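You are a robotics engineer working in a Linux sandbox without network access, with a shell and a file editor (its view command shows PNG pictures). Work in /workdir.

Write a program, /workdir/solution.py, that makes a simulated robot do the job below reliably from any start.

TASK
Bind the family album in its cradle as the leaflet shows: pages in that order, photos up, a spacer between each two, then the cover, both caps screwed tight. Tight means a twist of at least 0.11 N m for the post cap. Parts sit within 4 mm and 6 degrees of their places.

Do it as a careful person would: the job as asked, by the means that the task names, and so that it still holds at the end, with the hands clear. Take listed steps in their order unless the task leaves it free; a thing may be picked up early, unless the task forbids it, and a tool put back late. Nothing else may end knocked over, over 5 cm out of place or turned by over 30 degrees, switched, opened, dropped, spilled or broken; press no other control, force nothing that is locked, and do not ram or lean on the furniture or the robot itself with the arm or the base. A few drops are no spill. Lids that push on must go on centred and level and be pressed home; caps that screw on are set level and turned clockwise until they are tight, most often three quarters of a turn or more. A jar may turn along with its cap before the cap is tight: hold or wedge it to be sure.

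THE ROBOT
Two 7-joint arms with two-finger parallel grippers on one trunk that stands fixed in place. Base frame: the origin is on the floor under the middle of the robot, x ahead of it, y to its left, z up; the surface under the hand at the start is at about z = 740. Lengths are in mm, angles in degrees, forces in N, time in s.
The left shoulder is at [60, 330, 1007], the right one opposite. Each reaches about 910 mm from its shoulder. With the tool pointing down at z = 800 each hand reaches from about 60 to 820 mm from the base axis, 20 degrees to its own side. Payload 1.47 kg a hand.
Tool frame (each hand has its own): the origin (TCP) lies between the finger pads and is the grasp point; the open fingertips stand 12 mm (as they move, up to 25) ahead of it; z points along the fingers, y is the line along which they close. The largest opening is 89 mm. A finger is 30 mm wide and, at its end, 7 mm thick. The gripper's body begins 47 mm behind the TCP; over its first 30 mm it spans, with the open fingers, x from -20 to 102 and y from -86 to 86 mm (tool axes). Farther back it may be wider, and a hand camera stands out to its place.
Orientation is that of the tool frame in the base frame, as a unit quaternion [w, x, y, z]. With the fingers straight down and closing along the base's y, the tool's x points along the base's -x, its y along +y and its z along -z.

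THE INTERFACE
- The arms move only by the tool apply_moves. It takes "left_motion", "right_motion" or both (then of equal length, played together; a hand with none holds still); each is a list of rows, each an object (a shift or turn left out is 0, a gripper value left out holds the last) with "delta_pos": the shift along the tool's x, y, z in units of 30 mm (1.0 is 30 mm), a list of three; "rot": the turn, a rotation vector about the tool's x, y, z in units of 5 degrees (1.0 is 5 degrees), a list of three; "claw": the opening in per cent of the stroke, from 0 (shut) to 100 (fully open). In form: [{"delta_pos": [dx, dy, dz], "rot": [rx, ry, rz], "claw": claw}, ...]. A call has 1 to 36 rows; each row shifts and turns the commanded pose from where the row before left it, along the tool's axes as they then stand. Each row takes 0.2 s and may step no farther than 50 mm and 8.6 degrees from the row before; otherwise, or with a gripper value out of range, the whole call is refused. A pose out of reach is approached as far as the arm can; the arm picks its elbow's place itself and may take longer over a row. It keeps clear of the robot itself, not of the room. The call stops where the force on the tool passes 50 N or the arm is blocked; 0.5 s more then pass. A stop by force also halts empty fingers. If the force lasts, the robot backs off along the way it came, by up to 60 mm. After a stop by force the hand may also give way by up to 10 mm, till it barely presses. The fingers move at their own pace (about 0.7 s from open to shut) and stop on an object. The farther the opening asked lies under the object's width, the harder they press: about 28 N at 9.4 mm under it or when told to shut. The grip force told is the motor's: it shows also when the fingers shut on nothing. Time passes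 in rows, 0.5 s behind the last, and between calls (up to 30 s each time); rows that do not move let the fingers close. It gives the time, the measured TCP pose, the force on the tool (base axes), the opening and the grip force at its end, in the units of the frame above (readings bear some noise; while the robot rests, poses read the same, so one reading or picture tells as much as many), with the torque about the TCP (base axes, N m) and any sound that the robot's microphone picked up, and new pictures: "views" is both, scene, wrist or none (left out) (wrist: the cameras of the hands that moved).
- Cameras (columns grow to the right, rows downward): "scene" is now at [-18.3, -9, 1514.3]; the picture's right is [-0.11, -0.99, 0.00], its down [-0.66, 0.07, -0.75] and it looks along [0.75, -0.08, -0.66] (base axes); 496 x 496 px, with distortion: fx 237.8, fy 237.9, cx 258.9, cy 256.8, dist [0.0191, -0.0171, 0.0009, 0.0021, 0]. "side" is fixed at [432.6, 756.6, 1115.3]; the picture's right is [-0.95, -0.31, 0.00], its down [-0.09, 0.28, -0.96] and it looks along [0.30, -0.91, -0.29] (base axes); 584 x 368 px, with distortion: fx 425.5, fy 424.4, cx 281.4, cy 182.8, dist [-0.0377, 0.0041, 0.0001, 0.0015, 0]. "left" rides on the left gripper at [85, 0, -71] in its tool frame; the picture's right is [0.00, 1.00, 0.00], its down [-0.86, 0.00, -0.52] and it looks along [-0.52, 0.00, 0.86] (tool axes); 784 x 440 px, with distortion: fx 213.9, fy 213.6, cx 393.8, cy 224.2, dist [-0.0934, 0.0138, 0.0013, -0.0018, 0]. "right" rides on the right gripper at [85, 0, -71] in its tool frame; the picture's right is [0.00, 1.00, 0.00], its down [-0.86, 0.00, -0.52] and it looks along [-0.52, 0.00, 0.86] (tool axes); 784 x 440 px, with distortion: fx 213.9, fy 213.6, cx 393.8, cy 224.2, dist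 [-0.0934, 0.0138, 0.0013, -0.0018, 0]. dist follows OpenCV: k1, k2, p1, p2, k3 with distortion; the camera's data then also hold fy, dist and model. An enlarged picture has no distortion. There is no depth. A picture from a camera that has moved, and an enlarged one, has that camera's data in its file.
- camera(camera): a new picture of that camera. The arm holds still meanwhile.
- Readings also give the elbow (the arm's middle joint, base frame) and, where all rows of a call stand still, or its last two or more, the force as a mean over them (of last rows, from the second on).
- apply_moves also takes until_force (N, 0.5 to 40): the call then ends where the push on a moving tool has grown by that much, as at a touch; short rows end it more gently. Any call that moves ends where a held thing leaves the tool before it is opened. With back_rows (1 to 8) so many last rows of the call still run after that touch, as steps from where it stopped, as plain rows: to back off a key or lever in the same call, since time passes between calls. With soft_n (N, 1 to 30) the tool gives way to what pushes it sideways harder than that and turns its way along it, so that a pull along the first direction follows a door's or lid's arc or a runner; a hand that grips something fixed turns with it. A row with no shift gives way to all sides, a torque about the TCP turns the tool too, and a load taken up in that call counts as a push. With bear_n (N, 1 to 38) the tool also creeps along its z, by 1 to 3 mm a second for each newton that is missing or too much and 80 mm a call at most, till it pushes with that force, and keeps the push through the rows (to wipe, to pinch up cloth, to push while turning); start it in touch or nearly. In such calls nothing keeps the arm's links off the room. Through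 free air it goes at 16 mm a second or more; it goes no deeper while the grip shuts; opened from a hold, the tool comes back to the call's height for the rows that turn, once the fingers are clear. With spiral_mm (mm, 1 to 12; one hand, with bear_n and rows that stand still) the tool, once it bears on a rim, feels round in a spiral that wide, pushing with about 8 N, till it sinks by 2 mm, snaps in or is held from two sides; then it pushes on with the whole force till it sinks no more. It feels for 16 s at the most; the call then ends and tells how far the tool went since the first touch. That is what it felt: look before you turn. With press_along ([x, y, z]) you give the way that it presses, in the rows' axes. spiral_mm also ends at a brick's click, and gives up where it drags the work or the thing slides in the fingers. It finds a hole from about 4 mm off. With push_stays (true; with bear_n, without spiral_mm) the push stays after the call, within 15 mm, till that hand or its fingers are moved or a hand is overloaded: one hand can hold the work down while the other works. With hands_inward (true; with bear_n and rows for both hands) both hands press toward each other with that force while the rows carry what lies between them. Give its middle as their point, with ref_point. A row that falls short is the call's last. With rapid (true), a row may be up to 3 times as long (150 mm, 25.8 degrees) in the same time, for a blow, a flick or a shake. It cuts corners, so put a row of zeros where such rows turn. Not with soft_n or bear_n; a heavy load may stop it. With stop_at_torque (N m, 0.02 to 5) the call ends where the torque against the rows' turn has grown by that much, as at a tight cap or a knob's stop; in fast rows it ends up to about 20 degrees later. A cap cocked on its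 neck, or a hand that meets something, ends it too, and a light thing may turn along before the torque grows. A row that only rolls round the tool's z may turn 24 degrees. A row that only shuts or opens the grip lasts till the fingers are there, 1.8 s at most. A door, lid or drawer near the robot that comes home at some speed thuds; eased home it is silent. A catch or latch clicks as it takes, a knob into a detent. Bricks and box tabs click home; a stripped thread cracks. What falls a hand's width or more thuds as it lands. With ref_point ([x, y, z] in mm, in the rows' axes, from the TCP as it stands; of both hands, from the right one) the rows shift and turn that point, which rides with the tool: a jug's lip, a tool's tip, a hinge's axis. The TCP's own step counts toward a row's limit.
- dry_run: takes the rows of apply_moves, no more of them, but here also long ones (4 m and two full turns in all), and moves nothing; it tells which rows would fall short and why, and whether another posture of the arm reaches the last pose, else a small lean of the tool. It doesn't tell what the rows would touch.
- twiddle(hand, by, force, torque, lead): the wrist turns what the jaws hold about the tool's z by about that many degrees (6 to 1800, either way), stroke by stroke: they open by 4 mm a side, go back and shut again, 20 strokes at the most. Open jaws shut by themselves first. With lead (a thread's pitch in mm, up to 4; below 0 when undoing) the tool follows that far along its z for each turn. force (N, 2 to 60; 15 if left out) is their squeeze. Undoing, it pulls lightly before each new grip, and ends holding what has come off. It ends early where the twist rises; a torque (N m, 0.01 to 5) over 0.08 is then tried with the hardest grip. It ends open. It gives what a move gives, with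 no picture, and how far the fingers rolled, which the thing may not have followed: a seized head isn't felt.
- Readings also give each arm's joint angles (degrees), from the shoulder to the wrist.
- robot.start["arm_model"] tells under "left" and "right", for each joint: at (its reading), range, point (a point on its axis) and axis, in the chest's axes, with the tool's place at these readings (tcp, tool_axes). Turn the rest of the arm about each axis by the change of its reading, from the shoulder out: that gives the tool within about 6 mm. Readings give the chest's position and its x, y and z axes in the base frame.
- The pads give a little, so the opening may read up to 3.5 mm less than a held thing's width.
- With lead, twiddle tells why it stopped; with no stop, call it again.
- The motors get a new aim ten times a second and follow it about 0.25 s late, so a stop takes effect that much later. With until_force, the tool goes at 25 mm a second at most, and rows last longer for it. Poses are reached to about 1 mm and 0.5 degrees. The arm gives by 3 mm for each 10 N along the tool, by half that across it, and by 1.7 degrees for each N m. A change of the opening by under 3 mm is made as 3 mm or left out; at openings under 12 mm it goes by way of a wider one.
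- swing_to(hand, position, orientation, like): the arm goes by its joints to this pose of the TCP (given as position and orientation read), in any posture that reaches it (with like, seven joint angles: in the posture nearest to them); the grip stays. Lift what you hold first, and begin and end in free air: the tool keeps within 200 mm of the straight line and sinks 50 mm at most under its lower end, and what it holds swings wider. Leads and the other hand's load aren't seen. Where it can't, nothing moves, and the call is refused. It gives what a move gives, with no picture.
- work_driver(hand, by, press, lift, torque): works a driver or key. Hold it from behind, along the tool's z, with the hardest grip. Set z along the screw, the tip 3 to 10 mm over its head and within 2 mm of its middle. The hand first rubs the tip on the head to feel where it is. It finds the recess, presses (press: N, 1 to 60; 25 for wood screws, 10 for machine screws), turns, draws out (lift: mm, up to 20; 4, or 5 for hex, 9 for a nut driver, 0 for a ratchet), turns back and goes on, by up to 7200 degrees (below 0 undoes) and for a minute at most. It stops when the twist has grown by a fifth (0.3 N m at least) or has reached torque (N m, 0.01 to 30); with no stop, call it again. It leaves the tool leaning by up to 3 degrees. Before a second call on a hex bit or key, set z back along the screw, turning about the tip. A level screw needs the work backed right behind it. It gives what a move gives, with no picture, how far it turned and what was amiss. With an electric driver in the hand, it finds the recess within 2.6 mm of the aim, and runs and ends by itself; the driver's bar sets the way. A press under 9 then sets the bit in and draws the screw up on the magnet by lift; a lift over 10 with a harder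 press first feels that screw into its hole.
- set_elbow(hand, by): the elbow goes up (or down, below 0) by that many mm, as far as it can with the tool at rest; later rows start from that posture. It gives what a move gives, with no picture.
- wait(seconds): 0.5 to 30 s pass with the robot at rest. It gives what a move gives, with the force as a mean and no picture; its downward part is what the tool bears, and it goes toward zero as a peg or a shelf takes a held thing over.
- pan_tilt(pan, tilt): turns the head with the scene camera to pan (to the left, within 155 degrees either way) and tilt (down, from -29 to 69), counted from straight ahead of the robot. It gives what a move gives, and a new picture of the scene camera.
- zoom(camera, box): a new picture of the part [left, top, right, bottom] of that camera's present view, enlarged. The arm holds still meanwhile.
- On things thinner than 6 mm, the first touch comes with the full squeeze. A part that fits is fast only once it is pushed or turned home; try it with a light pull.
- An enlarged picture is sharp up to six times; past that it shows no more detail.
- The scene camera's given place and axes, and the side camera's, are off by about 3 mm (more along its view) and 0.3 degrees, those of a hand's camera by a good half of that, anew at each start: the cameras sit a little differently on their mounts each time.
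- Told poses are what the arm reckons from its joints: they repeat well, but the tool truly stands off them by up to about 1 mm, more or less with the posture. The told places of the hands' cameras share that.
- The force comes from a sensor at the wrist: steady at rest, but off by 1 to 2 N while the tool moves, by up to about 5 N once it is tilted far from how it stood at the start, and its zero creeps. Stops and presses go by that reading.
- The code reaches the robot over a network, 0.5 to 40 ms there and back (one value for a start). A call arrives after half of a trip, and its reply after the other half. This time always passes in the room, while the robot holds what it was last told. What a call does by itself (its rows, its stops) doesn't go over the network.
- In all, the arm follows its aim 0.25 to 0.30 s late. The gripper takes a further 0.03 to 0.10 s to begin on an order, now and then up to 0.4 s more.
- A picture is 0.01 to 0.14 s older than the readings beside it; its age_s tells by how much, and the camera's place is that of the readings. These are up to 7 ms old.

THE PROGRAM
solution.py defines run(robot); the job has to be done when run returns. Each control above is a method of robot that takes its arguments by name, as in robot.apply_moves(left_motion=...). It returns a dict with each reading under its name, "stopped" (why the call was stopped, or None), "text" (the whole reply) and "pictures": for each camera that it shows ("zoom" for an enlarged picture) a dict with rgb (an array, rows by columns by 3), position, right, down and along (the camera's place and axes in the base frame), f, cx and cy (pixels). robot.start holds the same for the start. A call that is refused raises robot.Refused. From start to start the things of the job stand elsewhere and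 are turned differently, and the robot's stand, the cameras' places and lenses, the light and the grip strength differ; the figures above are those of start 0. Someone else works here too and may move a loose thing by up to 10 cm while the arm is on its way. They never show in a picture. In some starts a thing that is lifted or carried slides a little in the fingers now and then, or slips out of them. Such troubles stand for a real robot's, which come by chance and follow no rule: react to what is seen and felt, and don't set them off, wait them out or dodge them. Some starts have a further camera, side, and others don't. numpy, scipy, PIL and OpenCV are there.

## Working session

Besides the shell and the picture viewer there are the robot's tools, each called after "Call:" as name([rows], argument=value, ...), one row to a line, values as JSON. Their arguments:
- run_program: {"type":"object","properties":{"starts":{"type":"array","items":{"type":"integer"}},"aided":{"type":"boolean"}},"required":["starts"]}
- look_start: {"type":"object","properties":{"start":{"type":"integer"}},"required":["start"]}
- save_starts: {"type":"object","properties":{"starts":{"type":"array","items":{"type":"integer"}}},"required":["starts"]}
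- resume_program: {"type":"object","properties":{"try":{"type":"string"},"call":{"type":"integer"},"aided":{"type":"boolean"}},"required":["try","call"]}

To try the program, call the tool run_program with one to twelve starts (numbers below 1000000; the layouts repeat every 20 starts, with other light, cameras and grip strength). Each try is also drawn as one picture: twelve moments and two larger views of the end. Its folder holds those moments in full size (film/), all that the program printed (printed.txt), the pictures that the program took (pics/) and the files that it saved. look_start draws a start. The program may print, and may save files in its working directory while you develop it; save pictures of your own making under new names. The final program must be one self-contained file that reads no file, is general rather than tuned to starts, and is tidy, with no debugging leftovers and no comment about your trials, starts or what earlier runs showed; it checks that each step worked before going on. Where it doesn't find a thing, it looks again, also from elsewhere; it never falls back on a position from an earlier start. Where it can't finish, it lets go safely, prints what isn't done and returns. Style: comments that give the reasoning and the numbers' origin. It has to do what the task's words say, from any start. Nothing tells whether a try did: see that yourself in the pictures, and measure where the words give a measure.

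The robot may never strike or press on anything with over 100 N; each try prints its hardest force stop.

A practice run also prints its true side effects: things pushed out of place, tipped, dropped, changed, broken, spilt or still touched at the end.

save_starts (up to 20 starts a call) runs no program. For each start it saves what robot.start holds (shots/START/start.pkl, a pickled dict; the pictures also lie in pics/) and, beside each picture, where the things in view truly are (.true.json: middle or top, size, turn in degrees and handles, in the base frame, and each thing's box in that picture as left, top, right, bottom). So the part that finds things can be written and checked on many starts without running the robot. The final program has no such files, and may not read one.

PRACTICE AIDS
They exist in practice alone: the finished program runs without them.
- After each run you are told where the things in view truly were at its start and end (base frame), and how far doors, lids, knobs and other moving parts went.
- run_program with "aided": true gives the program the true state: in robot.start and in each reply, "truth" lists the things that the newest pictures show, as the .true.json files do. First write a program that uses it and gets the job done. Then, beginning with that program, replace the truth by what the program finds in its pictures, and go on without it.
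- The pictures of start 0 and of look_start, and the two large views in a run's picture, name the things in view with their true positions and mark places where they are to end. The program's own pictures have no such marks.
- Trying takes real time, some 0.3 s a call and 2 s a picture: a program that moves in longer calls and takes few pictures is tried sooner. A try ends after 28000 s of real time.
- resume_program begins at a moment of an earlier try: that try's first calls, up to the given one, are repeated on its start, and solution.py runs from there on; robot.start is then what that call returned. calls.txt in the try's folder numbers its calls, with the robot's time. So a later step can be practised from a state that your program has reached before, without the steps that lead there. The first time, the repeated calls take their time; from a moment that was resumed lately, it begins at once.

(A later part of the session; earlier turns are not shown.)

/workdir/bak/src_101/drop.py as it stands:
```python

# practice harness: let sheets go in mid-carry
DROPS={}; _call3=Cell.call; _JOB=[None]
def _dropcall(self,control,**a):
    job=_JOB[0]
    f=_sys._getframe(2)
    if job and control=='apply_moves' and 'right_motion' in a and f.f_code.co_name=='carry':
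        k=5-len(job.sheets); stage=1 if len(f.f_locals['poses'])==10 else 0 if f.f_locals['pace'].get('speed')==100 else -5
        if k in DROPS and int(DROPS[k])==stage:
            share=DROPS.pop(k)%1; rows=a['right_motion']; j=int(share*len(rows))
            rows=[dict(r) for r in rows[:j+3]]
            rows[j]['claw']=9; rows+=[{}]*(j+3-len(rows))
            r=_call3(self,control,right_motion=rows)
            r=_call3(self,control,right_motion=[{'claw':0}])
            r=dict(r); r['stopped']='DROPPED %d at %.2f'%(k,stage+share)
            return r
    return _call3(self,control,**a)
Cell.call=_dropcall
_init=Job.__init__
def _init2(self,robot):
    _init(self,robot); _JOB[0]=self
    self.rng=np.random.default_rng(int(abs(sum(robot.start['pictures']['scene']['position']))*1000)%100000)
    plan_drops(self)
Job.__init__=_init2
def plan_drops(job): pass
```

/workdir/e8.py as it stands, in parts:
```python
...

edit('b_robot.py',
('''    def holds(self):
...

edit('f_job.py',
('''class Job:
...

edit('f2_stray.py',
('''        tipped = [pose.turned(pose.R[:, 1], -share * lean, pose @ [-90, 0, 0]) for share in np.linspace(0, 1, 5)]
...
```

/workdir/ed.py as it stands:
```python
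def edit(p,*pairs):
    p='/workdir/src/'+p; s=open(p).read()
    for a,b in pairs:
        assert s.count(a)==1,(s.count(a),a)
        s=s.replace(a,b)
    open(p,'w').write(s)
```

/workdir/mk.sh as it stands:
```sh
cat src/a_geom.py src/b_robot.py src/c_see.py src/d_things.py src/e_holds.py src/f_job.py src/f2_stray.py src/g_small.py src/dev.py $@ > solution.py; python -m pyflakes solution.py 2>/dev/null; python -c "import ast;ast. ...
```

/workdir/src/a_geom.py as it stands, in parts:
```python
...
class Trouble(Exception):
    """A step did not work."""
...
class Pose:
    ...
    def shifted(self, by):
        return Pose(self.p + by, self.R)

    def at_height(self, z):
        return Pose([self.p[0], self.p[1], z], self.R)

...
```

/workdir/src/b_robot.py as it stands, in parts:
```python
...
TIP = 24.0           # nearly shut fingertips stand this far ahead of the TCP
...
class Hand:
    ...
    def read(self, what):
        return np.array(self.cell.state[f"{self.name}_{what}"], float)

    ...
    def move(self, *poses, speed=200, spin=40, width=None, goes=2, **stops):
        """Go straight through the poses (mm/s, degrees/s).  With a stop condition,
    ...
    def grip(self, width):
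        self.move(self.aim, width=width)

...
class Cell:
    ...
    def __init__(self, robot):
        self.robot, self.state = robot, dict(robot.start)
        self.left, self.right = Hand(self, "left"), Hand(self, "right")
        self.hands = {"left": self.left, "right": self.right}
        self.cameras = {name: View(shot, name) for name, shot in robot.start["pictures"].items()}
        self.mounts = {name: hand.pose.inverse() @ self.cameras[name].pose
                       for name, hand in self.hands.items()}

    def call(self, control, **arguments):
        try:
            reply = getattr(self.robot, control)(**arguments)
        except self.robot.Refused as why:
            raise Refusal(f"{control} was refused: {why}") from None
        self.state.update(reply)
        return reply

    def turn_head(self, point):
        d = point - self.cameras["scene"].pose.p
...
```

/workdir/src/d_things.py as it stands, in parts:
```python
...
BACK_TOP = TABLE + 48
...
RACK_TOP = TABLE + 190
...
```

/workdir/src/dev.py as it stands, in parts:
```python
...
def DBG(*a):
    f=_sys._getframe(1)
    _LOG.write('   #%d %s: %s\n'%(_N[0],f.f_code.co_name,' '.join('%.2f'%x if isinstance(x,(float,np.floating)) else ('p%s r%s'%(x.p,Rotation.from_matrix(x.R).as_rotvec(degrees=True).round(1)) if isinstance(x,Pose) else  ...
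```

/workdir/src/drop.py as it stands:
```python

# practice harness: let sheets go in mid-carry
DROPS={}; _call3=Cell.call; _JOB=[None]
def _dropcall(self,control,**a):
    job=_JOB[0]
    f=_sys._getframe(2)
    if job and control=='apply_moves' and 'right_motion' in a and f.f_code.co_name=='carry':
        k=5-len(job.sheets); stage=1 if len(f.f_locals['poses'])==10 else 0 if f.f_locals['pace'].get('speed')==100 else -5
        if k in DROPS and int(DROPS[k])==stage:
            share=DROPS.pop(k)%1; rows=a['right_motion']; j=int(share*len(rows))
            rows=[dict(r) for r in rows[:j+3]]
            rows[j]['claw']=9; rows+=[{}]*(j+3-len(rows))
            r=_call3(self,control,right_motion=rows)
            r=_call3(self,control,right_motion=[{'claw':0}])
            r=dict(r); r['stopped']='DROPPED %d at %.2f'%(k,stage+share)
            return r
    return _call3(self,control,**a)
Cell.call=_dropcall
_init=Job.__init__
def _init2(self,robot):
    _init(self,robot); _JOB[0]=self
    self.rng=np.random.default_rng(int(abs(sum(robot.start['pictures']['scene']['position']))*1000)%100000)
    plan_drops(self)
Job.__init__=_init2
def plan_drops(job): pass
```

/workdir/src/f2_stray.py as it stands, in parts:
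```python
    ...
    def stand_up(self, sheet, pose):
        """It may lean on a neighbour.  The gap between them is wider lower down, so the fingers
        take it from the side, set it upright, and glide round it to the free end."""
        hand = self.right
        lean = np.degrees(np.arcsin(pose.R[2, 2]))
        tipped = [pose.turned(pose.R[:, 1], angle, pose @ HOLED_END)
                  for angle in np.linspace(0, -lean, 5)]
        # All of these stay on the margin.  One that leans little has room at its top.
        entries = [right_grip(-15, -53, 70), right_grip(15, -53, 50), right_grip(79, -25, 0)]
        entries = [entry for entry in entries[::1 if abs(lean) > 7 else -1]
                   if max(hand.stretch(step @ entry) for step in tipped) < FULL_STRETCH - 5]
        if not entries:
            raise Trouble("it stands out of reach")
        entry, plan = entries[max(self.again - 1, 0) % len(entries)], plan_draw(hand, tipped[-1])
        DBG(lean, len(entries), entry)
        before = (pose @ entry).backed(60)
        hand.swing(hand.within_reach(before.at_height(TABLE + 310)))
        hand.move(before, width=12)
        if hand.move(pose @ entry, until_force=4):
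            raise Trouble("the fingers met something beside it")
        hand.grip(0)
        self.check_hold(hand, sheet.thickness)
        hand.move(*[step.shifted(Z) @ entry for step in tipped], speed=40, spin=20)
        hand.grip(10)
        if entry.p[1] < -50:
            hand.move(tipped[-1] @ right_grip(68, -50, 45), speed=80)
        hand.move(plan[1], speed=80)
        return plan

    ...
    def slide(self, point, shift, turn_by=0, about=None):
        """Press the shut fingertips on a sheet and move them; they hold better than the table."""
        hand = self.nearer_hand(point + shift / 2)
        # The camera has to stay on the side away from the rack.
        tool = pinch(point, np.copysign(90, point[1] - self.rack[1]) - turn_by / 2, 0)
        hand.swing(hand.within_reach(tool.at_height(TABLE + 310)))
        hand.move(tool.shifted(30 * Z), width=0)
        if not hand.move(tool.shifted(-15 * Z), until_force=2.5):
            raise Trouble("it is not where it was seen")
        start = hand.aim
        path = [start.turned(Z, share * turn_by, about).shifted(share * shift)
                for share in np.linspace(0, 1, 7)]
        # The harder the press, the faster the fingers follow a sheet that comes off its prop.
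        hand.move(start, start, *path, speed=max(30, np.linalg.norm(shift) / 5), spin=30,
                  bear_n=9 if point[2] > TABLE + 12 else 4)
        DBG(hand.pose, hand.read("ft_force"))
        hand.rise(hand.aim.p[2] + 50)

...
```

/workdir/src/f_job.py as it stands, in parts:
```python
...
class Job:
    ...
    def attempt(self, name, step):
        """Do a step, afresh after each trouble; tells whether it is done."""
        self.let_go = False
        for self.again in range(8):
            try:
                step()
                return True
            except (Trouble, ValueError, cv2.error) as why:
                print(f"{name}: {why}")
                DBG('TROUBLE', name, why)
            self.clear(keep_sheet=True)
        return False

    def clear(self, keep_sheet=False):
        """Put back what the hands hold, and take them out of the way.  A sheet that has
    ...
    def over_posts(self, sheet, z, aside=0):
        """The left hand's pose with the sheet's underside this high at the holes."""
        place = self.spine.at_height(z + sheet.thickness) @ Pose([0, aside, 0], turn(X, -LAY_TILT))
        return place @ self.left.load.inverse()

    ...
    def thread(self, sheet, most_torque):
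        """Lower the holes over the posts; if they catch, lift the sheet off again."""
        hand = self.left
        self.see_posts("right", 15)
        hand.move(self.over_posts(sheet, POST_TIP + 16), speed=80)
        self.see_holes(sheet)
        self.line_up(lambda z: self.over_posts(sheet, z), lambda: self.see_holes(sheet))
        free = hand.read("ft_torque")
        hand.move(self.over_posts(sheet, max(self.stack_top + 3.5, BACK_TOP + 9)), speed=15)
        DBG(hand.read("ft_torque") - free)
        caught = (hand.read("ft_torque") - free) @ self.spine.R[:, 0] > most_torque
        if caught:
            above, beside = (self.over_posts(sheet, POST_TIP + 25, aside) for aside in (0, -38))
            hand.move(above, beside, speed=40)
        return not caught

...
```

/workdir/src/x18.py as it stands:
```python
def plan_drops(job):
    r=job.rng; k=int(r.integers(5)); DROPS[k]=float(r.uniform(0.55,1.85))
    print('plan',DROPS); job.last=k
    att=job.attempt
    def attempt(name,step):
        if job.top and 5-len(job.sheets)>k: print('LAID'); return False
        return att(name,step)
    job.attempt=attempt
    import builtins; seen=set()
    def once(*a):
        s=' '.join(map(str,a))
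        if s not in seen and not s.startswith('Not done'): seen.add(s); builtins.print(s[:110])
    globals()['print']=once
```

```bash
cd /workdir; cat runs/09[3-7]_*/log.txt runs/101_start5{23,29,30,32,35,36}/log.txt 2>/dev/null | grep -B0 -E "^[0-9]+ t[0-9]+ l .*thread:" | python -c "
import sys,re,numpy as np
F=[]
for l in sys.stdin:
    p=eval(re.search(r' p(\[[^\]]*\])',l)[1]); f=eval(re.search(r' F(\[[^\]]*\])',l)[1])
    if p[2]<838: F.append(np.linalg.norm(f))
F=np.array(F); print(len(F),np.percentile(F,[50,90,99,100]))"; grep -h "passed its limit" runs/0[6-9]*/log.txt | grep -v attempt | sed -E 's/^[0-9]+ t[0-9]+ //; s/ p\[.*stopped/ stopped/' | cut -c1-110 | sort | uniq -c | sort -rn | head
```

```text
      1 r press:1836<run:1846 stopped in row 5 (right hand): the force on the tool passed its limit at 50 N (the readi
      1 l _dropcall:1868<swing_once:210 stopped (right hand): the force on the tool passed its limit at 50 N (the readTraceback (most recent call last):
  File "<string>", line 5, in <module>
    p=eval(re.search(r' p(\[[^\]]*\])',l)[1]); f=eval(re.search(r' F(\[[^\]]*\])',l)[1])
           ~~~~~~~~~~~~~~~~~~~~~~~~~~~~~~^^^
TypeError: 'NoneType' object is not subscriptable
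```

```bash
cd /workdir; cat runs/09[3-7]_*/log.txt runs/101_start5{23,29,30,32,35,36}/log.txt 2>/dev/null | grep -E "^[0-9]+ t[0-9]+ l [^ ]*thread:[0-9]+.* p\[" | python -c "
import sys,re,numpy as np
F=[]
for l in sys.stdin:
    p=eval(re.search(r' p(\[[^\]]*\])',l)[1]); f=eval(re.search(r' F(\[[^\]]*\])',l)[1])
    if p[2]<838: F.append(np.linalg.norm(f))
F=np.array(F); print(len(F),np.percentile(F,[50,90,99,100]))"
```

```text
159 [1.06770783 2.38984052 5.61196133 5.76714834]
```

```bash
cd /workdir; cat > /tmp/e.py <<'EOF'
from ed import edit
edit('f_job.py',
('''        hand.move(self.over_posts(sheet, max(self.stack_top + 3.5, BACK_TOP + 9)), speed=15)
        DBG(hand.read("ft_torque") - free)
        caught = (hand.read("ft_torque") - free) @ self.spine.R[:, 0] > most_torque
''','''        low = self.over_posts(sheet, max(self.stack_top + 3.5, BACK_TOP + 9))
        blocked = hand.move(low, speed=15, until_force=15)   # rubbing holes take 6 N at most
        DBG(hand.read("ft_torque") - free, blocked)
        caught = blocked or (hand.read("ft_torque") - free) @ self.spine.R[:, 0] > most_torque
'''),
('''            self.clear(keep_sheet=True)
        return False
''','''            if self.cell.knocks > 1:
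                break   # things are not as they seem, and going on would do harm
            self.clear(keep_sheet=True)
        return False
'''))
edit('b_robot.py',
('''        self.robot, self.state = robot, dict(robot.start)
''','''        self.robot, self.state = robot, dict(robot.start)
        self.knocks = 0   # how often a hand has run into something
'''),
('''        self.state.update(reply)
        return reply
''','''        self.state.update(reply)
        self.knocks += "passed its limit" in (reply.get("stopped") or "")
        return reply
'''))
edit('f2_stray.py',
('''        hand.move(tool.shifted(30 * Z), width=0)
        if not hand.move(tool.shifted(-15 * Z), until_force=2.5):
            raise Trouble("it is not where it was seen")
''','''        hand.move(tool.at_height(RACK_TOP + TIP + 20), width=0)
        if (hand.move(tool.shifted(30 * Z), until_force=6)
                or not hand.move(tool.shifted(-15 * Z), until_force=2.5)):
            raise Trouble("it is not where it was seen")
'''))
EOF
python /tmp/e.py; grep -h "stopped" runs/101_start525/log.txt | grep -v attempt | head -3 | cut -c150-520; grep -n "reply\[\"stopped\"\]\|\[\"stopped\"\]" src/*.py | grep -v "^src/x\|e_job"
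```

```text
ed in row 7 (left hand): the force on the tool changed by as much as was asked; the commanded pose now lies on the row's line, as far along as the tool got 
pped in row 2 (right hand): the force on the tool changed by as much as was asked; the commanded pose now lies on the row's line, as far along as the tool got 
in row 2 (left hand): the force on the tool changed by as much as was asked; the commanded pose now lies on the row's line, as far along as the tool got 
src/b_robot.py:116:        self.arrive(pose, reply["stopped"])
src/b_robot.py:150:            stopped = self.cell.call("apply_moves", **motion, **stops)["stopped"]
```

```bash
cd /workdir; cat > /tmp/e.py <<'EOF'
from ed import edit
edit('f2_stray.py',
('''        hand.move(tool.at_height(RACK_TOP + TIP + 20), width=0)
''','''        hand.grip(0)
'''))
EOF
python /tmp/e.py; sh mk.sh src/drop.py src/x18.py
```

```text
(no output)
```

Call:
run_program(starts=[521,525,531,540,541,542,543,544,545,546])

```text
start 521: the program ran to its end; ended at 572 s after 390 calls; force stops 0; side effects: album cover on the floor; picture: runs/102_start521/film.png
truly, at the start (base frame, mm): album page middle [492.0, -317.0, 840.0], turned -5.0 degrees; spacer strip middle [559.0, 284.0, 756.0], turned -94.0 degrees; album page middle [576.0, -324.0, 840.0], turned -5.0 degrees; spacer strip middle [555.0, 229.0, 756.0], turned -94.0 degrees; album page middle [451.0, -313.0, 840.0], turned -5.0 degrees; spacer strip middle [551.0, 174.0, 756.0], turned -94.0 degrees; album page middle [536.0, -321.0, 840.0], turned -5.0 degrees; album cover middle [612.0, -327.0, 840.0], turned 174.0 degrees; post cap middle [468.0, 271.0, 750.0], turned 86.0 degrees; post cap middle [463.0, 201.0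, 750.0], turned 86.0 degrees; album back middle [560.0, -30.0, 800.0], turned -90.0 degrees; binding cradle middle [560.0, -30.0, 765.0], turned -90.0 degrees; binding tray middle [533.0, 231.0, 747.0], turned -94.0 degrees; page rack middle [529.0, -320.0, 758.0], turned -95.0 degrees; album leaflet middle [857.0, 75.0, 873.0], turned -84.0 degrees
truly, at the end (base frame, mm): album page middle [560.0, -39.0, 791.0], turned -89.0 degrees; spacer strip middle [560.0, 40.0, 792.0], turned -89.0 degrees; album page middle [560.0, -39.0, 796.0], turned -89.0 degrees; spacer strip middle [559.0, 39.0, 802.0], turned -89.0 degrees; album page middle [560.0, -39.0, 801.0], turned -89.0 degrees; spacer strip middle [560.0, 39.0, 797.0], turned -89.0 degrees; album page middle [561.0, -39.0, 804.0], turned -89.0 degrees; album cover middle [272.0, -276.0, 1.0], turned 5.0 degrees; post cap middle [468.0, 271.0, 750.0], turned 86.0 degrees; post cap middle [463.0, 201.0, 750.0], turned 86.0 degrees; page rack middle [529.0, -320.0, 758.0], turned -95.0 degrees
plan {4: 1.543544222696359}
the cover: the right hand did not get to [ 490.  -59. 1131.]: DROPPED 4 at 1.54
the cover: it has fallen and cannot be seen

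start 525: the program ran to its end; ended at 628 s after 404 calls; force stops 0; side effects: binding tray tipped; binding tray on the floor; album cap on the floor; album cap on the floor; picture: runs/102_start525/film.png
truly, at the start (base frame, mm): album page middle [546.0, -373.0, 840.0], turned 1.0 degrees; spacer strip middle [602.0, 232.0, 756.0], turned -93.0 degrees; album page middle [630.0, -371.0, 840.0], turned 1.0 degrees; spacer strip middle [599.0, 177.0, 756.0], turned -93.0 degrees; album page middle [504.0, -374.0, 840.0], turned 1.0 degrees; spacer strip middle [597.0, 123.0, 756.0], turned -93.0 degrees; album page middle [589.0, -372.0, 840.0], turned 1.0 degrees; album cover middle [665.0, -370.0, 840.0], turned -179.0 degrees; post cap middle [498.0, 205.0, 750.0], turned 91.0 degrees; post cap middle [505.0, 135.0, 750.0], turned -169.0 degrees; page rack middle [582.0, -372.0, 758.0], turned -89.0 degrees; album back middle [610.0, -80.0, 800.0], turned -90.0 degrees; binding cradle middle [610.0, -80.0, 765.0], turned -90.0 degrees
truly, at the end (base frame, mm): album page middle [610.0, -89.0, 791.0], turned -89.0 degrees; spacer strip middle [609.0, -10.0, 802.0], turned -89.0 degrees; album page middle [610.0, -89.0, 796.0], turned -89.0 degrees; spacer strip middle [609.0, -10.0, 797.0], turned -89.0 degrees; album page middle [610.0, -89.0, 801.0], turned -89.0 degrees; spacer strip middle [609.0, -11.0, 792.0], turned -89.0 degrees; album page middle [460.0, -397.0, 765.0], turned -89.0 degrees; album cover middle [665.0, -370.0, 840.0], turned 21.0 degrees; post cap middle [250.0, 199.0, 5.0], turned -33.0 degrees; post cap middle [271.0, 245.0, 10.0], turned -93.0 degrees; page rack middle [582.0, -372.0, 758.0],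 turned -89.0 degrees
plan {3: 1.320213906854665}
page 4: the right hand did not get to [ 495.  -59. 1131.]: DROPPED 3 at 1.32
page 4: it has fallen and cannot be seen

start 531: the program ran to its end; ended at 2614 s after 1339 calls; force stops 0; side effects: none; picture: runs/102_start531/film.png
truly, at the start (base frame, mm): album page middle [483.0, -146.0, 840.0], turned -1.0 degrees; spacer strip middle [557.0, 434.0, 756.0], turned -93.0 degrees; album page middle [567.0, -147.0, 840.0], turned -1.0 degrees; spacer strip middle [554.0, 379.0, 756.0], turned -93.0 degrees; album page middle [441.0, -145.0, 840.0], turned -1.0 degrees; spacer strip middle [551.0, 325.0, 756.0], turned -93.0 degrees; album page middle [526.0, -146.0, 840.0], turned -1.0 degrees; album cover middle [602.0, -148.0, 840.0], turned 178.0 degrees; post cap middle [451.0, 433.0, 750.0], turned -115.0 degrees; post cap middle [462.0, 349.0, 750.0], turned 87.0 degrees; album back middle [560.0, 120.0, 800.0], turned -90.0 degrees; binding cradle middle [560.0, 120.0, 765.0], turned -90.0 degrees; binding tray middle [532.0, 381.0, 747.0], turned -93.0 degrees; page rack middle [519.0, -146.0, 758.0], turned -91.0 degrees
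truly, at the end (base frame, mm): album page middle [560.0, 113.0, 791.0], turned -89.0 degrees; spacer strip middle [560.0, 192.0, 797.0], turned -89.0 degrees; album page middle [560.0, 112.0, 796.0], turned -89.0 degrees; spacer strip middle [559.0, 191.0, 802.0], turned -88.0 degrees; album page middle [560.0, 112.0, 801.0], turned -89.0 degrees; spacer strip middle [559.0, 191.0, 792.0], turned -89.0 degrees; album page middle [393.0, -43.0, 761.0], turned -2.0 degrees; album cover middle [602.0, -177.0, 840.0], turned -70.0 degrees; post cap middle [316.0, 392.0, 750.0], turned -117.0 degrees; post cap middle [323.0, 308.0, 750.0], turned 84.0 degrees; binding tray middle [395.0, 336.0, 747.0], turned -96.0 degrees
plan {3: 1.7912988068671178}
page 4: the right hand did not get to [ 490.  -59. 1131.]: DROPPED 3 at 1.79
page 4: it is not where it was seen
page 4: it has fallen and cannot be seen
page 4: it cannot be brought to the table's edge

start 540: the program ran to its end; ended at 276 s after 180 calls; force stops 0; side effects: album page pink on the floor; picture: runs/102_start540/film.png
truly, at the start (base frame, mm): album page middle [642.0, -302.0, 840.0], turned -7.0 degrees; spacer strip middle [722.0, 285.0, 756.0], turned -90.0 degrees; album page middle [725.0, -312.0, 840.0], turned -7.0 degrees; spacer strip middle [722.0, 230.0, 756.0], turned -90.0 degrees; album page middle [600.0, -298.0, 840.0], turned -7.0 degrees; spacer strip middle [722.0, 175.0, 756.0], turned -90.0 degrees; album page middle [685.0, -307.0, 840.0], turned -7.0 degrees; album cover middle [761.0, -316.0, 840.0], turned 173.0 degrees; post cap middle [621.0, 265.0, 750.0], turned 124.0 degrees; post cap middle [632.0, 195.0, 750.0], turned 90.0 degrees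; album back middle [710.0, -30.0, 800.0], turned -90.0 degrees; binding cradle middle [710.0, -30.0, 765.0], turned -90.0 degrees; binding tray middle [700.0, 230.0, 747.0], turned -90.0 degrees
truly, at the end (base frame, mm): album page middle [494.0, -54.0, 2.0], turned -85.0 degrees; spacer strip middle [722.0, 285.0, 756.0], turned -90.0 degrees; album page middle [725.0, -312.0, 840.0], turned -7.0 degrees; spacer strip middle [722.0, 230.0, 756.0], turned -90.0 degrees; album page middle [600.0, -298.0, 840.0], turned -7.0 degrees; spacer strip middle [722.0, 175.0, 756.0], turned -90.0 degrees; album page middle [685.0, -307.0, 840.0], turned -7.0 degrees; album cover middle [761.0, -316.0, 840.0], turned -2.0 degrees; post cap middle [621.0, 265.0, 750.0], turned 124.0 degrees; post cap middle [632.0, 195.0, 750.0], turned 90.0 degrees
plan {0: 1.233613480253766}
page 1: the right hand did not get to [ 500.  -59. 1132.]: DROPPED 0 at 1.23
page 1: it has fallen and cannot be seen

start 541: the program ran to its end; ended at 260 s after 168 calls; force stops 0; side effects: album page pink is still touched; picture: runs/102_start541/film.png
truly, at the start (base frame, mm): album page middle [492.0, -317.0, 840.0], turned -5.0 degrees; spacer strip middle [559.0, 284.0, 756.0], turned -94.0 degrees; album page middle [576.0, -324.0, 840.0], turned -5.0 degrees; spacer strip middle [555.0, 229.0, 756.0], turned -94.0 degrees; album page middle [451.0, -313.0, 840.0], turned -5.0 degrees; spacer strip middle [551.0, 174.0, 756.0], turned -94.0 degrees; album page middle [536.0, -321.0, 840.0], turned -5.0 degrees; album cover middle [612.0, -327.0, 840.0], turned 174.0 degrees; post cap middle [468.0, 271.0, 750.0], turned 86.0 degrees; post cap middle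 [463.0, 201.0, 750.0], turned 86.0 degrees; album back middle [560.0, -30.0, 800.0], turned -90.0 degrees; binding cradle middle [560.0, -30.0, 765.0], turned -90.0 degrees; binding tray middle [533.0, 231.0, 747.0], turned -94.0 degrees; page rack middle [529.0, -320.0, 758.0], turned -95.0 degrees
truly, at the end (base frame, mm): album page middle [261.0, -158.0, 740.0], turned -141.0 degrees; spacer strip middle [559.0, 284.0, 756.0], turned -94.0 degrees; album page middle [576.0, -324.0, 840.0], turned -5.0 degrees; spacer strip middle [555.0, 229.0, 756.0], turned -94.0 degrees; album page middle [451.0, -313.0, 840.0], turned -5.0 degrees; spacer strip middle [551.0, 174.0, 756.0], turned -94.0 degrees; album page middle [536.0, -321.0, 840.0], turned -5.0 degrees; album cover middle [612.0, -327.0, 840.0], turned -1.0 degrees; post cap middle [468.0, 271.0, 750.0], turned 86.0 degrees; post cap middle [463.0, 201.0, 750.0], turned 86.0 degrees; page rack middle [529.0, -320.0, 758.0], turned -95.0 degrees
plan {0: 1.7528880980443253}
page 1: the right hand did not get to [ 490.  -59. 1131.]: DROPPED 0 at 1.75
page 1: it has fallen and cannot be seen

start 542: the program ran to its end; ended at 166 s after 104 calls; force stops 0; side effects: none; picture: runs/102_start542/film.png
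truly, at the start (base frame, mm): album page middle [430.0, -271.0, 840.0], turned -9.0 degrees; spacer strip middle [522.0, 335.0, 756.0], turned -90.0 degrees; album page middle [513.0, -285.0, 840.0], turned -9.0 degrees; spacer strip middle [522.0, 280.0, 756.0], turned -90.0 degrees; album page middle [389.0, -264.0, 840.0], turned -9.0 degrees; spacer strip middle [522.0, 225.0, 756.0], turned -90.0 degrees; album page middle [473.0, -278.0, 840.0], turned -9.0 degrees; album cover middle [548.0, -291.0, 840.0], turned 170.0 degrees; post cap middle [432.0, 315.0, 750.0], turned 90.0 degrees; post cap middle [432.0, 245.0, 750.0], turned 90.0 degrees; page rack middle [466.0, -277.0, 758.0], turned -99.0 degrees; album back middle [510.0, 20.0, 800.0], turned -90.0 degrees; binding cradle middle [510.0, 20.0, 765.0], turned -90.0 degrees; checked napkin middle [659.0, -583.0, 760.0], its own corners [[587.0, -534.0, 741.0], [628.0, -643.0, 741.0], [627.0, -619.0, 778.0], [715.0, -462.0, 743.0]], 22% lying open; binding tray middle [500.0, 280.0, 747.0], turned -90.0 degrees
truly, at the end (base frame, mm): album page middle [510.0, 14.0, 791.0], turned -89.0 degrees; spacer strip middle [522.0, 335.0, 756.0], turned -90.0 degrees; album page middle [513.0, -285.0, 840.0], turned -9.0 degrees; spacer strip middle [522.0, 280.0, 756.0], turned -90.0 degrees; album page middle [389.0, -264.0, 840.0], turned -9.0 degrees; spacer strip middle [522.0, 225.0, 756.0], turned -90.0 degrees; album page middle [473.0, -278.0, 840.0], turned -9.0 degrees; album cover middle [548.0, -291.0, 840.0], turned -5.0 degrees; post cap middle [432.0, 315.0, 750.0], turned 90.0 degrees; post cap middle [432.0, 245.0, 750.0], turned 90.0 degrees; page rack middle [466.0, -277.0, 758.0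], turned -99.0 degrees; binding tray middle [500.0, 280.0, 747.0], turned -90.0 degrees
plan {0: 0.6346343384249016}
page 1: the right hand did not get to [ 433. -296. 1147.]: DROPPED 0 at 0.63
LAID

start 543: the program ran to its end; ended at 409 s after 253 calls; force stops 0; side effects: none; picture: runs/102_start543/film.png
truly, at the start (base frame, mm): album page middle [493.0, -164.0, 840.0], turned -10.0 degrees; spacer strip middle [572.0, 435.0, 756.0], turned -90.0 degrees; album page middle [576.0, -178.0, 840.0], turned -10.0 degrees; spacer strip middle [572.0, 380.0, 756.0], turned -90.0 degrees; album page middle [452.0, -156.0, 840.0], turned -10.0 degrees; spacer strip middle [572.0, 325.0, 756.0], turned -90.0 degrees; album page middle [536.0, -171.0, 840.0], turned -10.0 degrees; album cover middle [611.0, -184.0, 840.0], turned 169.0 degrees; post cap middle [482.0, 415.0, 750.0], turned 90.0 degrees; post cap middle [482.0, 345.0, 750.0], turned 90.0 degrees; page rack middle [529.0, -170.0, 758.0], turned -100.0 degrees; album back middle [560.0, 120.0, 800.0], turned -90.0 degrees; binding cradle middle [560.0, 120.0, 765.0], turned -90.0 degrees
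truly, at the end (base frame, mm): album page middle [559.0, 114.0, 791.0], turned -89.0 degrees; spacer strip middle [459.0, 435.0, 756.0], turned -90.0 degrees; album page middle [576.0, -178.0, 840.0], turned -10.0 degrees; spacer strip middle [416.0, 381.0, 755.0], turned -90.0 degrees; album page middle [452.0, -156.0, 840.0], turned -10.0 degrees; spacer strip middle [459.0, 325.0, 756.0], turned -90.0 degrees; album page middle [536.0, -171.0, 840.0], turned -10.0 degrees; album cover middle [611.0, -184.0, 840.0], turned -6.0 degrees; post cap middle [369.0, 415.0, 750.0], turned 90.0 degrees; post cap middle [369.0, 345.0, 750.0], turned 90.0 degrees; binding tray middle [437.0, 380.0, 747.0], turned -90.0 degrees
plan {4: 1.2411911463812761}
page 1: it does not lie on the posts
page 1: it has fallen and cannot be seen

start 544: the program ran to its end; ended at 919 s after 505 calls; force stops 0; side effects: none; picture: runs/102_start544/film.png
truly, at the start (base frame, mm): album page middle [603.0, -221.0, 840.0], turned 8.0 degrees; spacer strip middle [699.0, 377.0, 756.0], turned -99.0 degrees; album page middle [686.0, -210.0, 840.0], turned 8.0 degrees; spacer strip middle [691.0, 323.0, 756.0], turned -99.0 degrees; album page middle [562.0, -227.0, 840.0], turned 8.0 degrees; spacer strip middle [682.0, 269.0, 756.0], turned -99.0 degrees; album page middle [646.0, -216.0, 840.0], turned 8.0 degrees; album cover middle [722.0, -205.0, 840.0], turned -173.0 degrees; post cap middle [607.0, 372.0, 750.0], turned 81.0 degrees; post cap middle [581.0, 314.0, 750.0], turned 28.0 degrees; album back middle [660.0, 70.0, 800.0], turned -90.0 degrees; binding cradle middle [660.0, 70.0, 765.0], turned -90.0 degrees; page rack middle [639.0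, -216.0, 758.0], turned -82.0 degrees; binding tray middle [669.0, 326.0, 747.0], turned -99.0 degrees
truly, at the end (base frame, mm): album page middle [660.0, 62.0, 791.0], turned -89.0 degrees; spacer strip middle [660.0, 139.0, 797.0], turned -89.0 degrees; album page middle [660.0, 61.0, 796.0], turned -89.0 degrees; spacer strip middle [659.0, 141.0, 802.0], turned -89.0 degrees; album page middle [660.0, 63.0, 801.0], turned -89.0 degrees; spacer strip middle [660.0, 140.0, 792.0], turned -89.0 degrees; album page middle [660.0, 61.0, 804.0], turned -89.0 degrees; album cover middle [728.0, -219.0, 840.0], turned 8.0 degrees; post cap middle [607.0, 372.0, 750.0], turned 81.0 degrees; post cap middle [581.0, 314.0, 750.0], turned 28.0 degrees
plan {3: 0.6666310135528597}
page 4: the right hand did not get to [ 653. -239. 1090.]: DROPPED 3 at 0.67
LAID

start 545: the program ran to its end; ended at 386 s after 260 calls; force stops 0; side effects: none; picture: runs/102_start545/film.png
truly, at the start (base frame, mm): album page middle [546.0, -373.0, 840.0], turned 1.0 degrees; spacer strip middle [602.0, 232.0, 756.0], turned -93.0 degrees; album page middle [630.0, -371.0, 840.0], turned 1.0 degrees; spacer strip middle [599.0, 177.0, 756.0], turned -93.0 degrees; album page middle [504.0, -374.0, 840.0], turned 1.0 degrees; spacer strip middle [597.0, 123.0, 756.0], turned -93.0 degrees; album page middle [589.0, -372.0, 840.0], turned 1.0 degrees; album cover middle [665.0, -370.0, 840.0], turned -179.0 degrees; post cap middle [498.0, 205.0, 750.0], turned 91.0 degrees; post cap middle [505.0, 135.0, 750.0], turned -169.0 degrees; album back middle [610.0, -80.0, 800.0], turned -90.0 degrees; binding cradle middle [610.0, -80.0, 765.0], turned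 -90.0 degrees; binding tray middle [577.0, 178.0, 747.0], turned -93.0 degrees; page rack middle [582.0, -372.0, 758.0], turned -89.0 degrees
truly, at the end (base frame, mm): album page middle [610.0, -91.0, 791.0], turned -89.0 degrees; spacer strip middle [602.0, 232.0, 756.0], turned -93.0 degrees; album page middle [610.0, -91.0, 796.0], turned -89.0 degrees; spacer strip middle [609.0, -11.0, 797.0], turned -89.0 degrees; album page middle [610.0, -91.0, 801.0], turned -89.0 degrees; spacer strip middle [610.0, -13.0, 792.0], turned -89.0 degrees; album page middle [590.0, -372.0, 840.0], turned 2.0 degrees; album cover middle [671.0, -370.0, 840.0], turned 2.0 degrees; post cap middle [498.0, 205.0, 750.0], turned 91.0 degrees; post cap middle [505.0, 135.0, 750.0], turned -169.0 degrees; page rack middle [583.0, -372.0, 758.0], turned -88.0 degrees
plan {2: 0.663893206444676}
page 3: the right hand did not get to [ 510. -398. 1147.]: DROPPED 2 at 0.66
page 3: it is not in the right hand
LAID

start 546: the program ran to its end; ended at 660 s after 398 calls; force stops 0; side effects: none; picture: runs/102_start546/film.png
truly, at the start (base frame, mm): album page middle [635.0, -300.0, 840.0], turned -5.0 degrees; spacer strip middle [724.0, 283.0, 756.0], turned -91.0 degrees; album page middle [718.0, -307.0, 840.0], turned -5.0 degrees; spacer strip middle [724.0, 228.0, 756.0], turned -91.0 degrees; album page middle [593.0, -297.0, 840.0], turned -5.0 degrees; spacer strip middle [723.0, 173.0, 756.0], turned -91.0 degrees; album page middle [678.0, -304.0, 840.0], turned -5.0 degrees; album cover middle [754.0, -310.0, 840.0], turned 174.0 degrees; post cap middle [634.0, 264.0, 750.0], turned 89.0 degrees; post cap middle [633.0, 194.0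, 750.0], turned 89.0 degrees
truly, at the end (base frame, mm): album page middle [710.0, -39.0, 790.0], turned -90.0 degrees; spacer strip middle [709.0, 39.0, 796.0], turned -89.0 degrees; album page middle [710.0, -40.0, 795.0], turned -89.0 degrees; spacer strip middle [709.0, 39.0, 791.0], turned -88.0 degrees; album page middle [710.0, -40.0, 800.0], turned -89.0 degrees; spacer strip middle [710.0, 40.0, 801.0], turned -89.0 degrees; album page middle [710.0, -40.0, 803.0], turned -89.0 degrees; album cover middle [754.0, -310.0, 840.0], turned -5.0 degrees; post cap middle [634.0, 264.0, 750.0], turned 89.0 degrees; post cap middle [633.0, 194.0, 750.0], turned 89.0 degrees
plan {3: 1.217181860257158}
page 2: the fingers met something beside it
page 4: the right hand did not get to [ 500.  -59. 1133.]: DROPPED 3 at 1.22
LAID
```

```bash
cd /workdir; for s in 543 525 531 541; do echo == $s; grep -E "^   #" runs/102_start$s/log.txt | grep -E "see_stray|TROUBLE|slide|feel_edge|right_way|check_stack|see_leaflet" | cut -c1-200 | head -42; done
```

```text
== 543
   #2 see_leaflet: 0.83 0.96 [ 4.67  0.33  0.17  4.99 -0.05 -0.03  4.92 -0.05  0.38  5.06  0.2   0.64  4.26  0.51  0.09]
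   #18 locate: check_stack 0.49 0.98 p[558.7  193.22 794.91] r[ 0.  -2.5  0.7] moved p[-1.62 -5.35  4.91] r[ 0.  -2.5  0.5]
   #18 attempt: TROUBLE page 1 it does not lie on the posts
   #19 locate: check_stack 0.49 0.95 p[558.59 193.17 794.78] r[ 0.  -2.7  0.8] moved p[-1.73 -5.4   4.78] r[ 0.  -2.7  0.6]
   #19 attempt: TROUBLE page 1 it does not lie on the posts
   #25 see_stray: 6 0.19 p[594.22 379.31 751.96] r[   0.4 -179.7  -10.6] tilt 6.73
   #25 attempt: TROUBLE page 1 it has fallen and cannot be seen
   #31 see_stray: 6 0.20 p[547.53 378.15 759.12] r[   1.3 -177.9   -2.8] tilt 2.70
   #36 see_stray: 5 0.22 p[593.83 380.21 756.85] r[ -0.5 179.8  -0.1] tilt 0.18
   #36 right_way_round: 0.65 0.40 0.14 0.57
   #36 see_stray: p[593.83 380.21 756.85] r[-0.1 -0.2  0.3] [1.   0.01 0.  ] [-0.  0.  1.]
   #36 feel_edge: 324.30 236.00
   #36 slide: p[351.7 380.4 772. ] r[127.2 126.9   0.7] [ 3.8 -1.5  7.9]
   #40 see_stray: 4 0.20 p[559.09 119.17 790.62] r[  3.   -3.  -89.6] tilt 3.87
   #46 see_stray: 6 0.16 p[436.94 377.58 759.09] r[  -1.2    2.8 -179. ] tilt 1.96
   #46 attempt: TROUBLE page 1 it has fallen and cannot be seen
   #51 see_stray: 5 0.16 p[485.56 377.51 760.14] r[   1.2    2.8 -179.8] tilt 1.94
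   #51 attempt: TROUBLE page 1 it has fallen and cannot be seen
   #56 see_stray: 5 0.18 p[434.53 377.83 759.62] r[  -1.4    2.8 -179.6] tilt 1.98
   #56 attempt: TROUBLE page 1 it has fallen and cannot be seen
   #62 see_stray: 6 0.16 p[480.89 378.92 752.81] r[ -2.3 -11.6 179. ] tilt 7.54
   #62 attempt: TROUBLE page 1 it has fallen and cannot be seen
   #68 see_stray: 6 0.16 p[436.2  377.84 757.57] r[-176.9   -0.8   -0.2] tilt 3.09
   #68 attempt: TROUBLE page 1 it has fallen and cannot be seen
== 525
   #2 see_leaflet: 0.88 1.00 [ 5.14  0.43  0.15  5.06 -0.03 -0.01  4.91 -0.04  0.46  5.07  0.24  0.62  4.22  0.56  0.12]
   #18 locate: check_stack 0.77 0.98 p[608.74  -9.3  791.87] r[-0.   0.7  0.6] moved p[-1.49 -6.13  1.87] r[-0.   0.7  0.9]
   #24 locate: check_stack 0.78 1.00 p[608.74  -8.35 794.1 ] r[-0.   0.4  0.8] moved p[0.48 0.16 1.1 ] r[0.  0.4 0.3]
   #30 locate: check_stack 0.81 0.98 p[608.71 -11.11 796.77] r[-0.   0.6  0.7] moved p[-0.78 -2.26  1.77] r[0.  0.6 0.2]
   #37 locate: check_stack 0.73 1.00 p[609.68  -9.43 799.53] r[-0.   0.1  1.4] moved p[ 0.55 -0.02  1.53] r[-0.   0.1  0.6]
   #43 locate: check_stack 0.73 0.98 p[608.99 -12.54 801.02] r[-0.   1.2  0.8] moved p[-0.51 -1.38  1.02] r[-0.   1.2  0.1]
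   #49 locate: check_stack 0.69 1.00 p[608.23  -9.91 804.43] r[ 0.  -0.5  0.9] moved p[-1.38  0.69  1.43] r[ 0.  -0.5  0.1]
   #50 attempt: TROUBLE page 4 the right hand did not get to [ 495.  -59. 1131.]: DROPPED 3 at 1.32
   #56 see_stray: 6 0.20 p[563.29 132.18 761.11] r[-18.    5.4 174.2] tilt 12.33
   #61 see_stray: 5 0.26 p[622.83 163.12 750.76] r[ 117.8 -127.3   -8.5] tilt 8.48
   #61 right_way_round: 0.65 0.98 0.14 0.42
   #61 see_stray: p[622.83 163.12 750.76] r[-127.8 -118.3    9.7] [ 0.08  1.   -0.01] [-0.15 -0.   -0.99]
   #61 feel_edge: 374.10 234.13
   #61 slide: p[400.  162.7 779.5] r[126.9 127.    0.2] [2.1 0.5 4.6]
   #66 see_stray: 5 0.20 p[617.38 -38.91 746.66] r[-0.2  2.5 -1. ] tilt 2.48
   #71 see_stray: 5 0.16 p[ 602.25 -352.13  769.73] r[176.7  -0.1 -23.9] tilt 15.53
   #71 attempt: TROUBLE page 4 it has fallen and cannot be seen
   #76 see_stray: 5 0.17 p[ 601.53 -352.02  771.41] r[176.2  -0.4 -24.3] tilt 15.88
   #76 attempt: TROUBLE page 4 it has fallen and cannot be seen
   #80 see_stray: 4 0.19 p[ 622.82 -380.3   743.66] r[-126.7  124.1   -2.3] tilt 3.06
   #80 attempt: TROUBLE page 4 it has fallen and cannot be seen
   #85 see_stray: 5 0.17 p[ 603.25 -352.09  767.87] r[  -0.5 -164.6    2.7] tilt 15.47
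   #85 attempt: TROUBLE page 4 it has fallen and cannot be seen
   #90 see_stray: 5 0.16 p[ 603.73 -352.47  766.74] r[176.5  -0.5 -24.1] tilt 15.65
   #90 attempt: TROUBLE page 4 it has fallen and cannot be seen
   #95 see_stray: 5 0.15 p[ 601.2  -351.45  770.27] r[  -0.9 -164.5    3.8] tilt 15.71
   #95 attempt: TROUBLE page 4 it has fallen and cannot be seen
   #99 see_stray: 4 0.18 p[ 603.7  -352.78  767.23] r[  -0.9 -164.6    3.9] tilt 15.62
   #99 attempt: TROUBLE page 4 it has fallen and cannot be seen
== 531
   #2 see_leaflet: 0.88 1.00 [ 5.32  0.37  0.1   5.15 -0.07 -0.06  5.08 -0.08  0.42  5.22  0.21  0.63  4.43  0.52  0.08]
   #18 locate: check_stack 0.74 1.00 p[558.29 193.54 791.87] r[-0.   1.   1.2] moved p[-1.83 -6.49  1.87] r[-0.  1.  1.]
   #24 locate: check_stack 0.63 1.00 p[559.75 192.6  793.47] r[-0.   0.5  1. ] moved p[ 0.21 -0.03  0.47] r[-0.   0.5  0.2]
   #30 locate: check_stack 0.77 0.98 p[558.67 192.76 797.29] r[-0.   0.9  1.3] moved p[-0.42 -1.69  2.29] r[0.  0.9 0.2]
   #38 locate: check_stack 0.69 1.00 p[560.   191.94 798.37] r[-0.   0.4  0.9] moved p[0.53 0.45 0.37] r[0.  0.4 0.1]
   #44 locate: check_stack 0.71 0.98 p[558.59 191.72 801.22] r[-0.   1.   1.2] moved p[-0.61 -1.19  1.22] r[0. 1. 0.]
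   #51 locate: check_stack 0.64 1.00 p[559.93 190.77 803.37] r[-0.   0.3  1.9] moved p[ 0.26 -0.22  0.37] r[-0.   0.3  0.9]
   #52 attempt: TROUBLE page 4 the right hand did not get to [ 490.  -59. 1131.]: DROPPED 3 at 1.79
   #57 see_stray: 5 0.20 p[519.4  328.37 762.88] r[ 11.6 170.4 -13. ] tilt 12.30
   #63 see_stray: 6 0.42 p[637.26 -49.   805.35] r[-67.9 -10.2  13.7] tilt 68.49
   #63 right_way_round: 0.51 0.65 0.96 0.69
   #63 see_stray: p[637.26 -49.   805.35] r[-67.9 -10.2  13.7] [0.96 0.28 0.01] [-0.26  0.89  0.37]
   #63 feel_edge: 324.90 235.03
   #63 attempt: TROUBLE page 4 it is not where it was seen
   #67 see_stray: 4 0.19 p[517.45 329.22 761.69] r[-14.6   4.9 173.9] tilt 10.10
   #67 attempt: TROUBLE page 4 it has fallen and cannot be seen
   #72 see_stray: 5 0.19 p[517.26 330.81 760.86] r[  8.4 171.   -5.9] tilt 9.52
   #72 attempt: TROUBLE page 4 it has fallen and cannot be seen
   #75 see_stray: 3 0.23 p[516.45 330.14 763.81] r[ -3.3 -10.   -6. ] tilt 10.54
   #81 see_stray: 6 0.32 p[626.74 -33.53 785.11] r[ -2.3 171.6 -49.7] tilt 32.34
   #81 right_way_round: 0.65 0.66 0.60 0.98
   #81 see_stray: p[626.74 -33.53 785.11] r[147.7   2.    1.8] [1.   0.03 0.02] [ 0.03 -0.53 -0.84]
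   #81 slide: p[377.  -10.3 780.1] r[126.9 127.2   0.9] [ 2.7 -0.2  9.9]
   #84 see_stray: 3 0.35 p[399.48 -50.34 767.98] r[-20.3  -0.3   0.2] tilt 20.31
   #84 right_way_round: 0.38 0.65 0.99 0.35
   #84 see_stray: p[399.48 -50.34 767.98] r[-20.3  -0.3   0.2] [1. 0. 0.] [-0.    0.35  0.94]
   #84 slide: p[349.2  66.8 765. ] r[127.2 126.4   0. ] [ 0.3 -5.2  9.4]
   #87 see_stray: 3 0.34 p[401.23 -40.99 771.23] r[-22.4  -2.5   0.9] tilt 22.49
   #92 see_stray: 5 0.20 p[517.38 341.96 763.47] r[-15.4  -3.7 176.3] tilt 10.24
   #92 right_way_round: 0.50 0.65 0.55 0.48
   #92 see_stray: p[517.38 341.96 763.47] r[-15.4  -3.7 176.3] [-0.98  0.05 -0.17] [-0.17 -0.04  0.98]
   #92 slide: p[354.1 291.5 769.5] r[127.  127.    0.7] [3.7 1.8 8.4]
   #96 see_stray: 4 0.30 p[402.43 -40.59 767.81] r[   2.4  -33.8 -175.9] tilt 21.79
   #101 see_stray: 5 0.19 p[399.35 -50.19 768.18] r[-19.6  -0.3   0.5] tilt 19.64
   #101 right_way_round: 0.38 0.65 0.99 0.37
   #101 see_stray: p[399.35 -50.19 768.18] r[-19.6  -0.3   0.5] [1.   0.01 0.  ] [-0.01  0.34  0.94]
   #101 slide: p[349.4  66.  764.8] r[127.2 126.5   0.2] [ 1.  -5.5  8.7]
   #104 see_stray: 3 0.40 p[401.89 -41.47 769.57] r[-22.3  -2.6   1.2] tilt 22.48
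   #109 see_stray: 5 0.15 p[423.31 311.3  756.66] r[-0.5 -1.  84.9] tilt 0.98
   #109 attempt: TROUBLE page 4 it has fallen and cannot be seen
   #113 see_stray: 4 0.28 p[399.54 -49.54 768.  ] r[-19.2   0.2  -0.3] tilt 19.21
   #113 right_way_round: 0.32 0.65 0.99 0.32
== 541
   #2 see_leaflet: 0.85 1.00 [ 5.29  0.34  0.04  5.13 -0.09 -0.09  5.05 -0.12  0.37  5.2   0.16  0.53  4.4   0.48  0.03]
   #13 attempt: TROUBLE page 1 the right hand did not get to [ 490.  -59. 1131.]: DROPPED 0 at 1.75
   #17 see_stray: 4 0.62 p[ 260.95 -157.03  746.04] r[-61.1 168.8  -0.8] tilt 0.74
   #17 attempt: TROUBLE page 1 it has fallen and cannot be seen
   #23 see_stray: 6 0.68 p[ 261.28 -155.96  745.56] r[  60.8 -169.4    0.5] tilt 0.33
   #23 attempt: TROUBLE page 1 it has fallen and cannot be seen
   #29 see_stray: 6 0.66 p[ 261.69 -155.72  746.12] r[  60.6 -169.4   -0.2] tilt 0.13
   #29 attempt: TROUBLE page 1 it has fallen and cannot be seen
   #34 see_stray: 5 0.66 p[ 260.93 -156.23  745.19] r[169.2  60.8  -0.3] tilt 0.25
   #34 attempt: TROUBLE page 1 it has fallen and cannot be seen
   #38 see_stray: 4 0.61 p[ 260.12 -156.78  744.7 ] r[-60.5 168.9   0.8] tilt 0.75
   #38 attempt: TROUBLE page 1 it has fallen and cannot be seen
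   #44 see_stray: 6 0.67 p[ 261.68 -155.47  746.38] r[  60.7 -169.4    0.5] tilt 0.31
   #44 attempt: TROUBLE page 1 it has fallen and cannot be seen
   #50 see_stray: 6 0.65 p[ 261.79 -155.59  746.06] r[169.1  60.1  -0.7] tilt 0.70
   #50 attempt: TROUBLE page 1 it has fallen and cannot be seen
```

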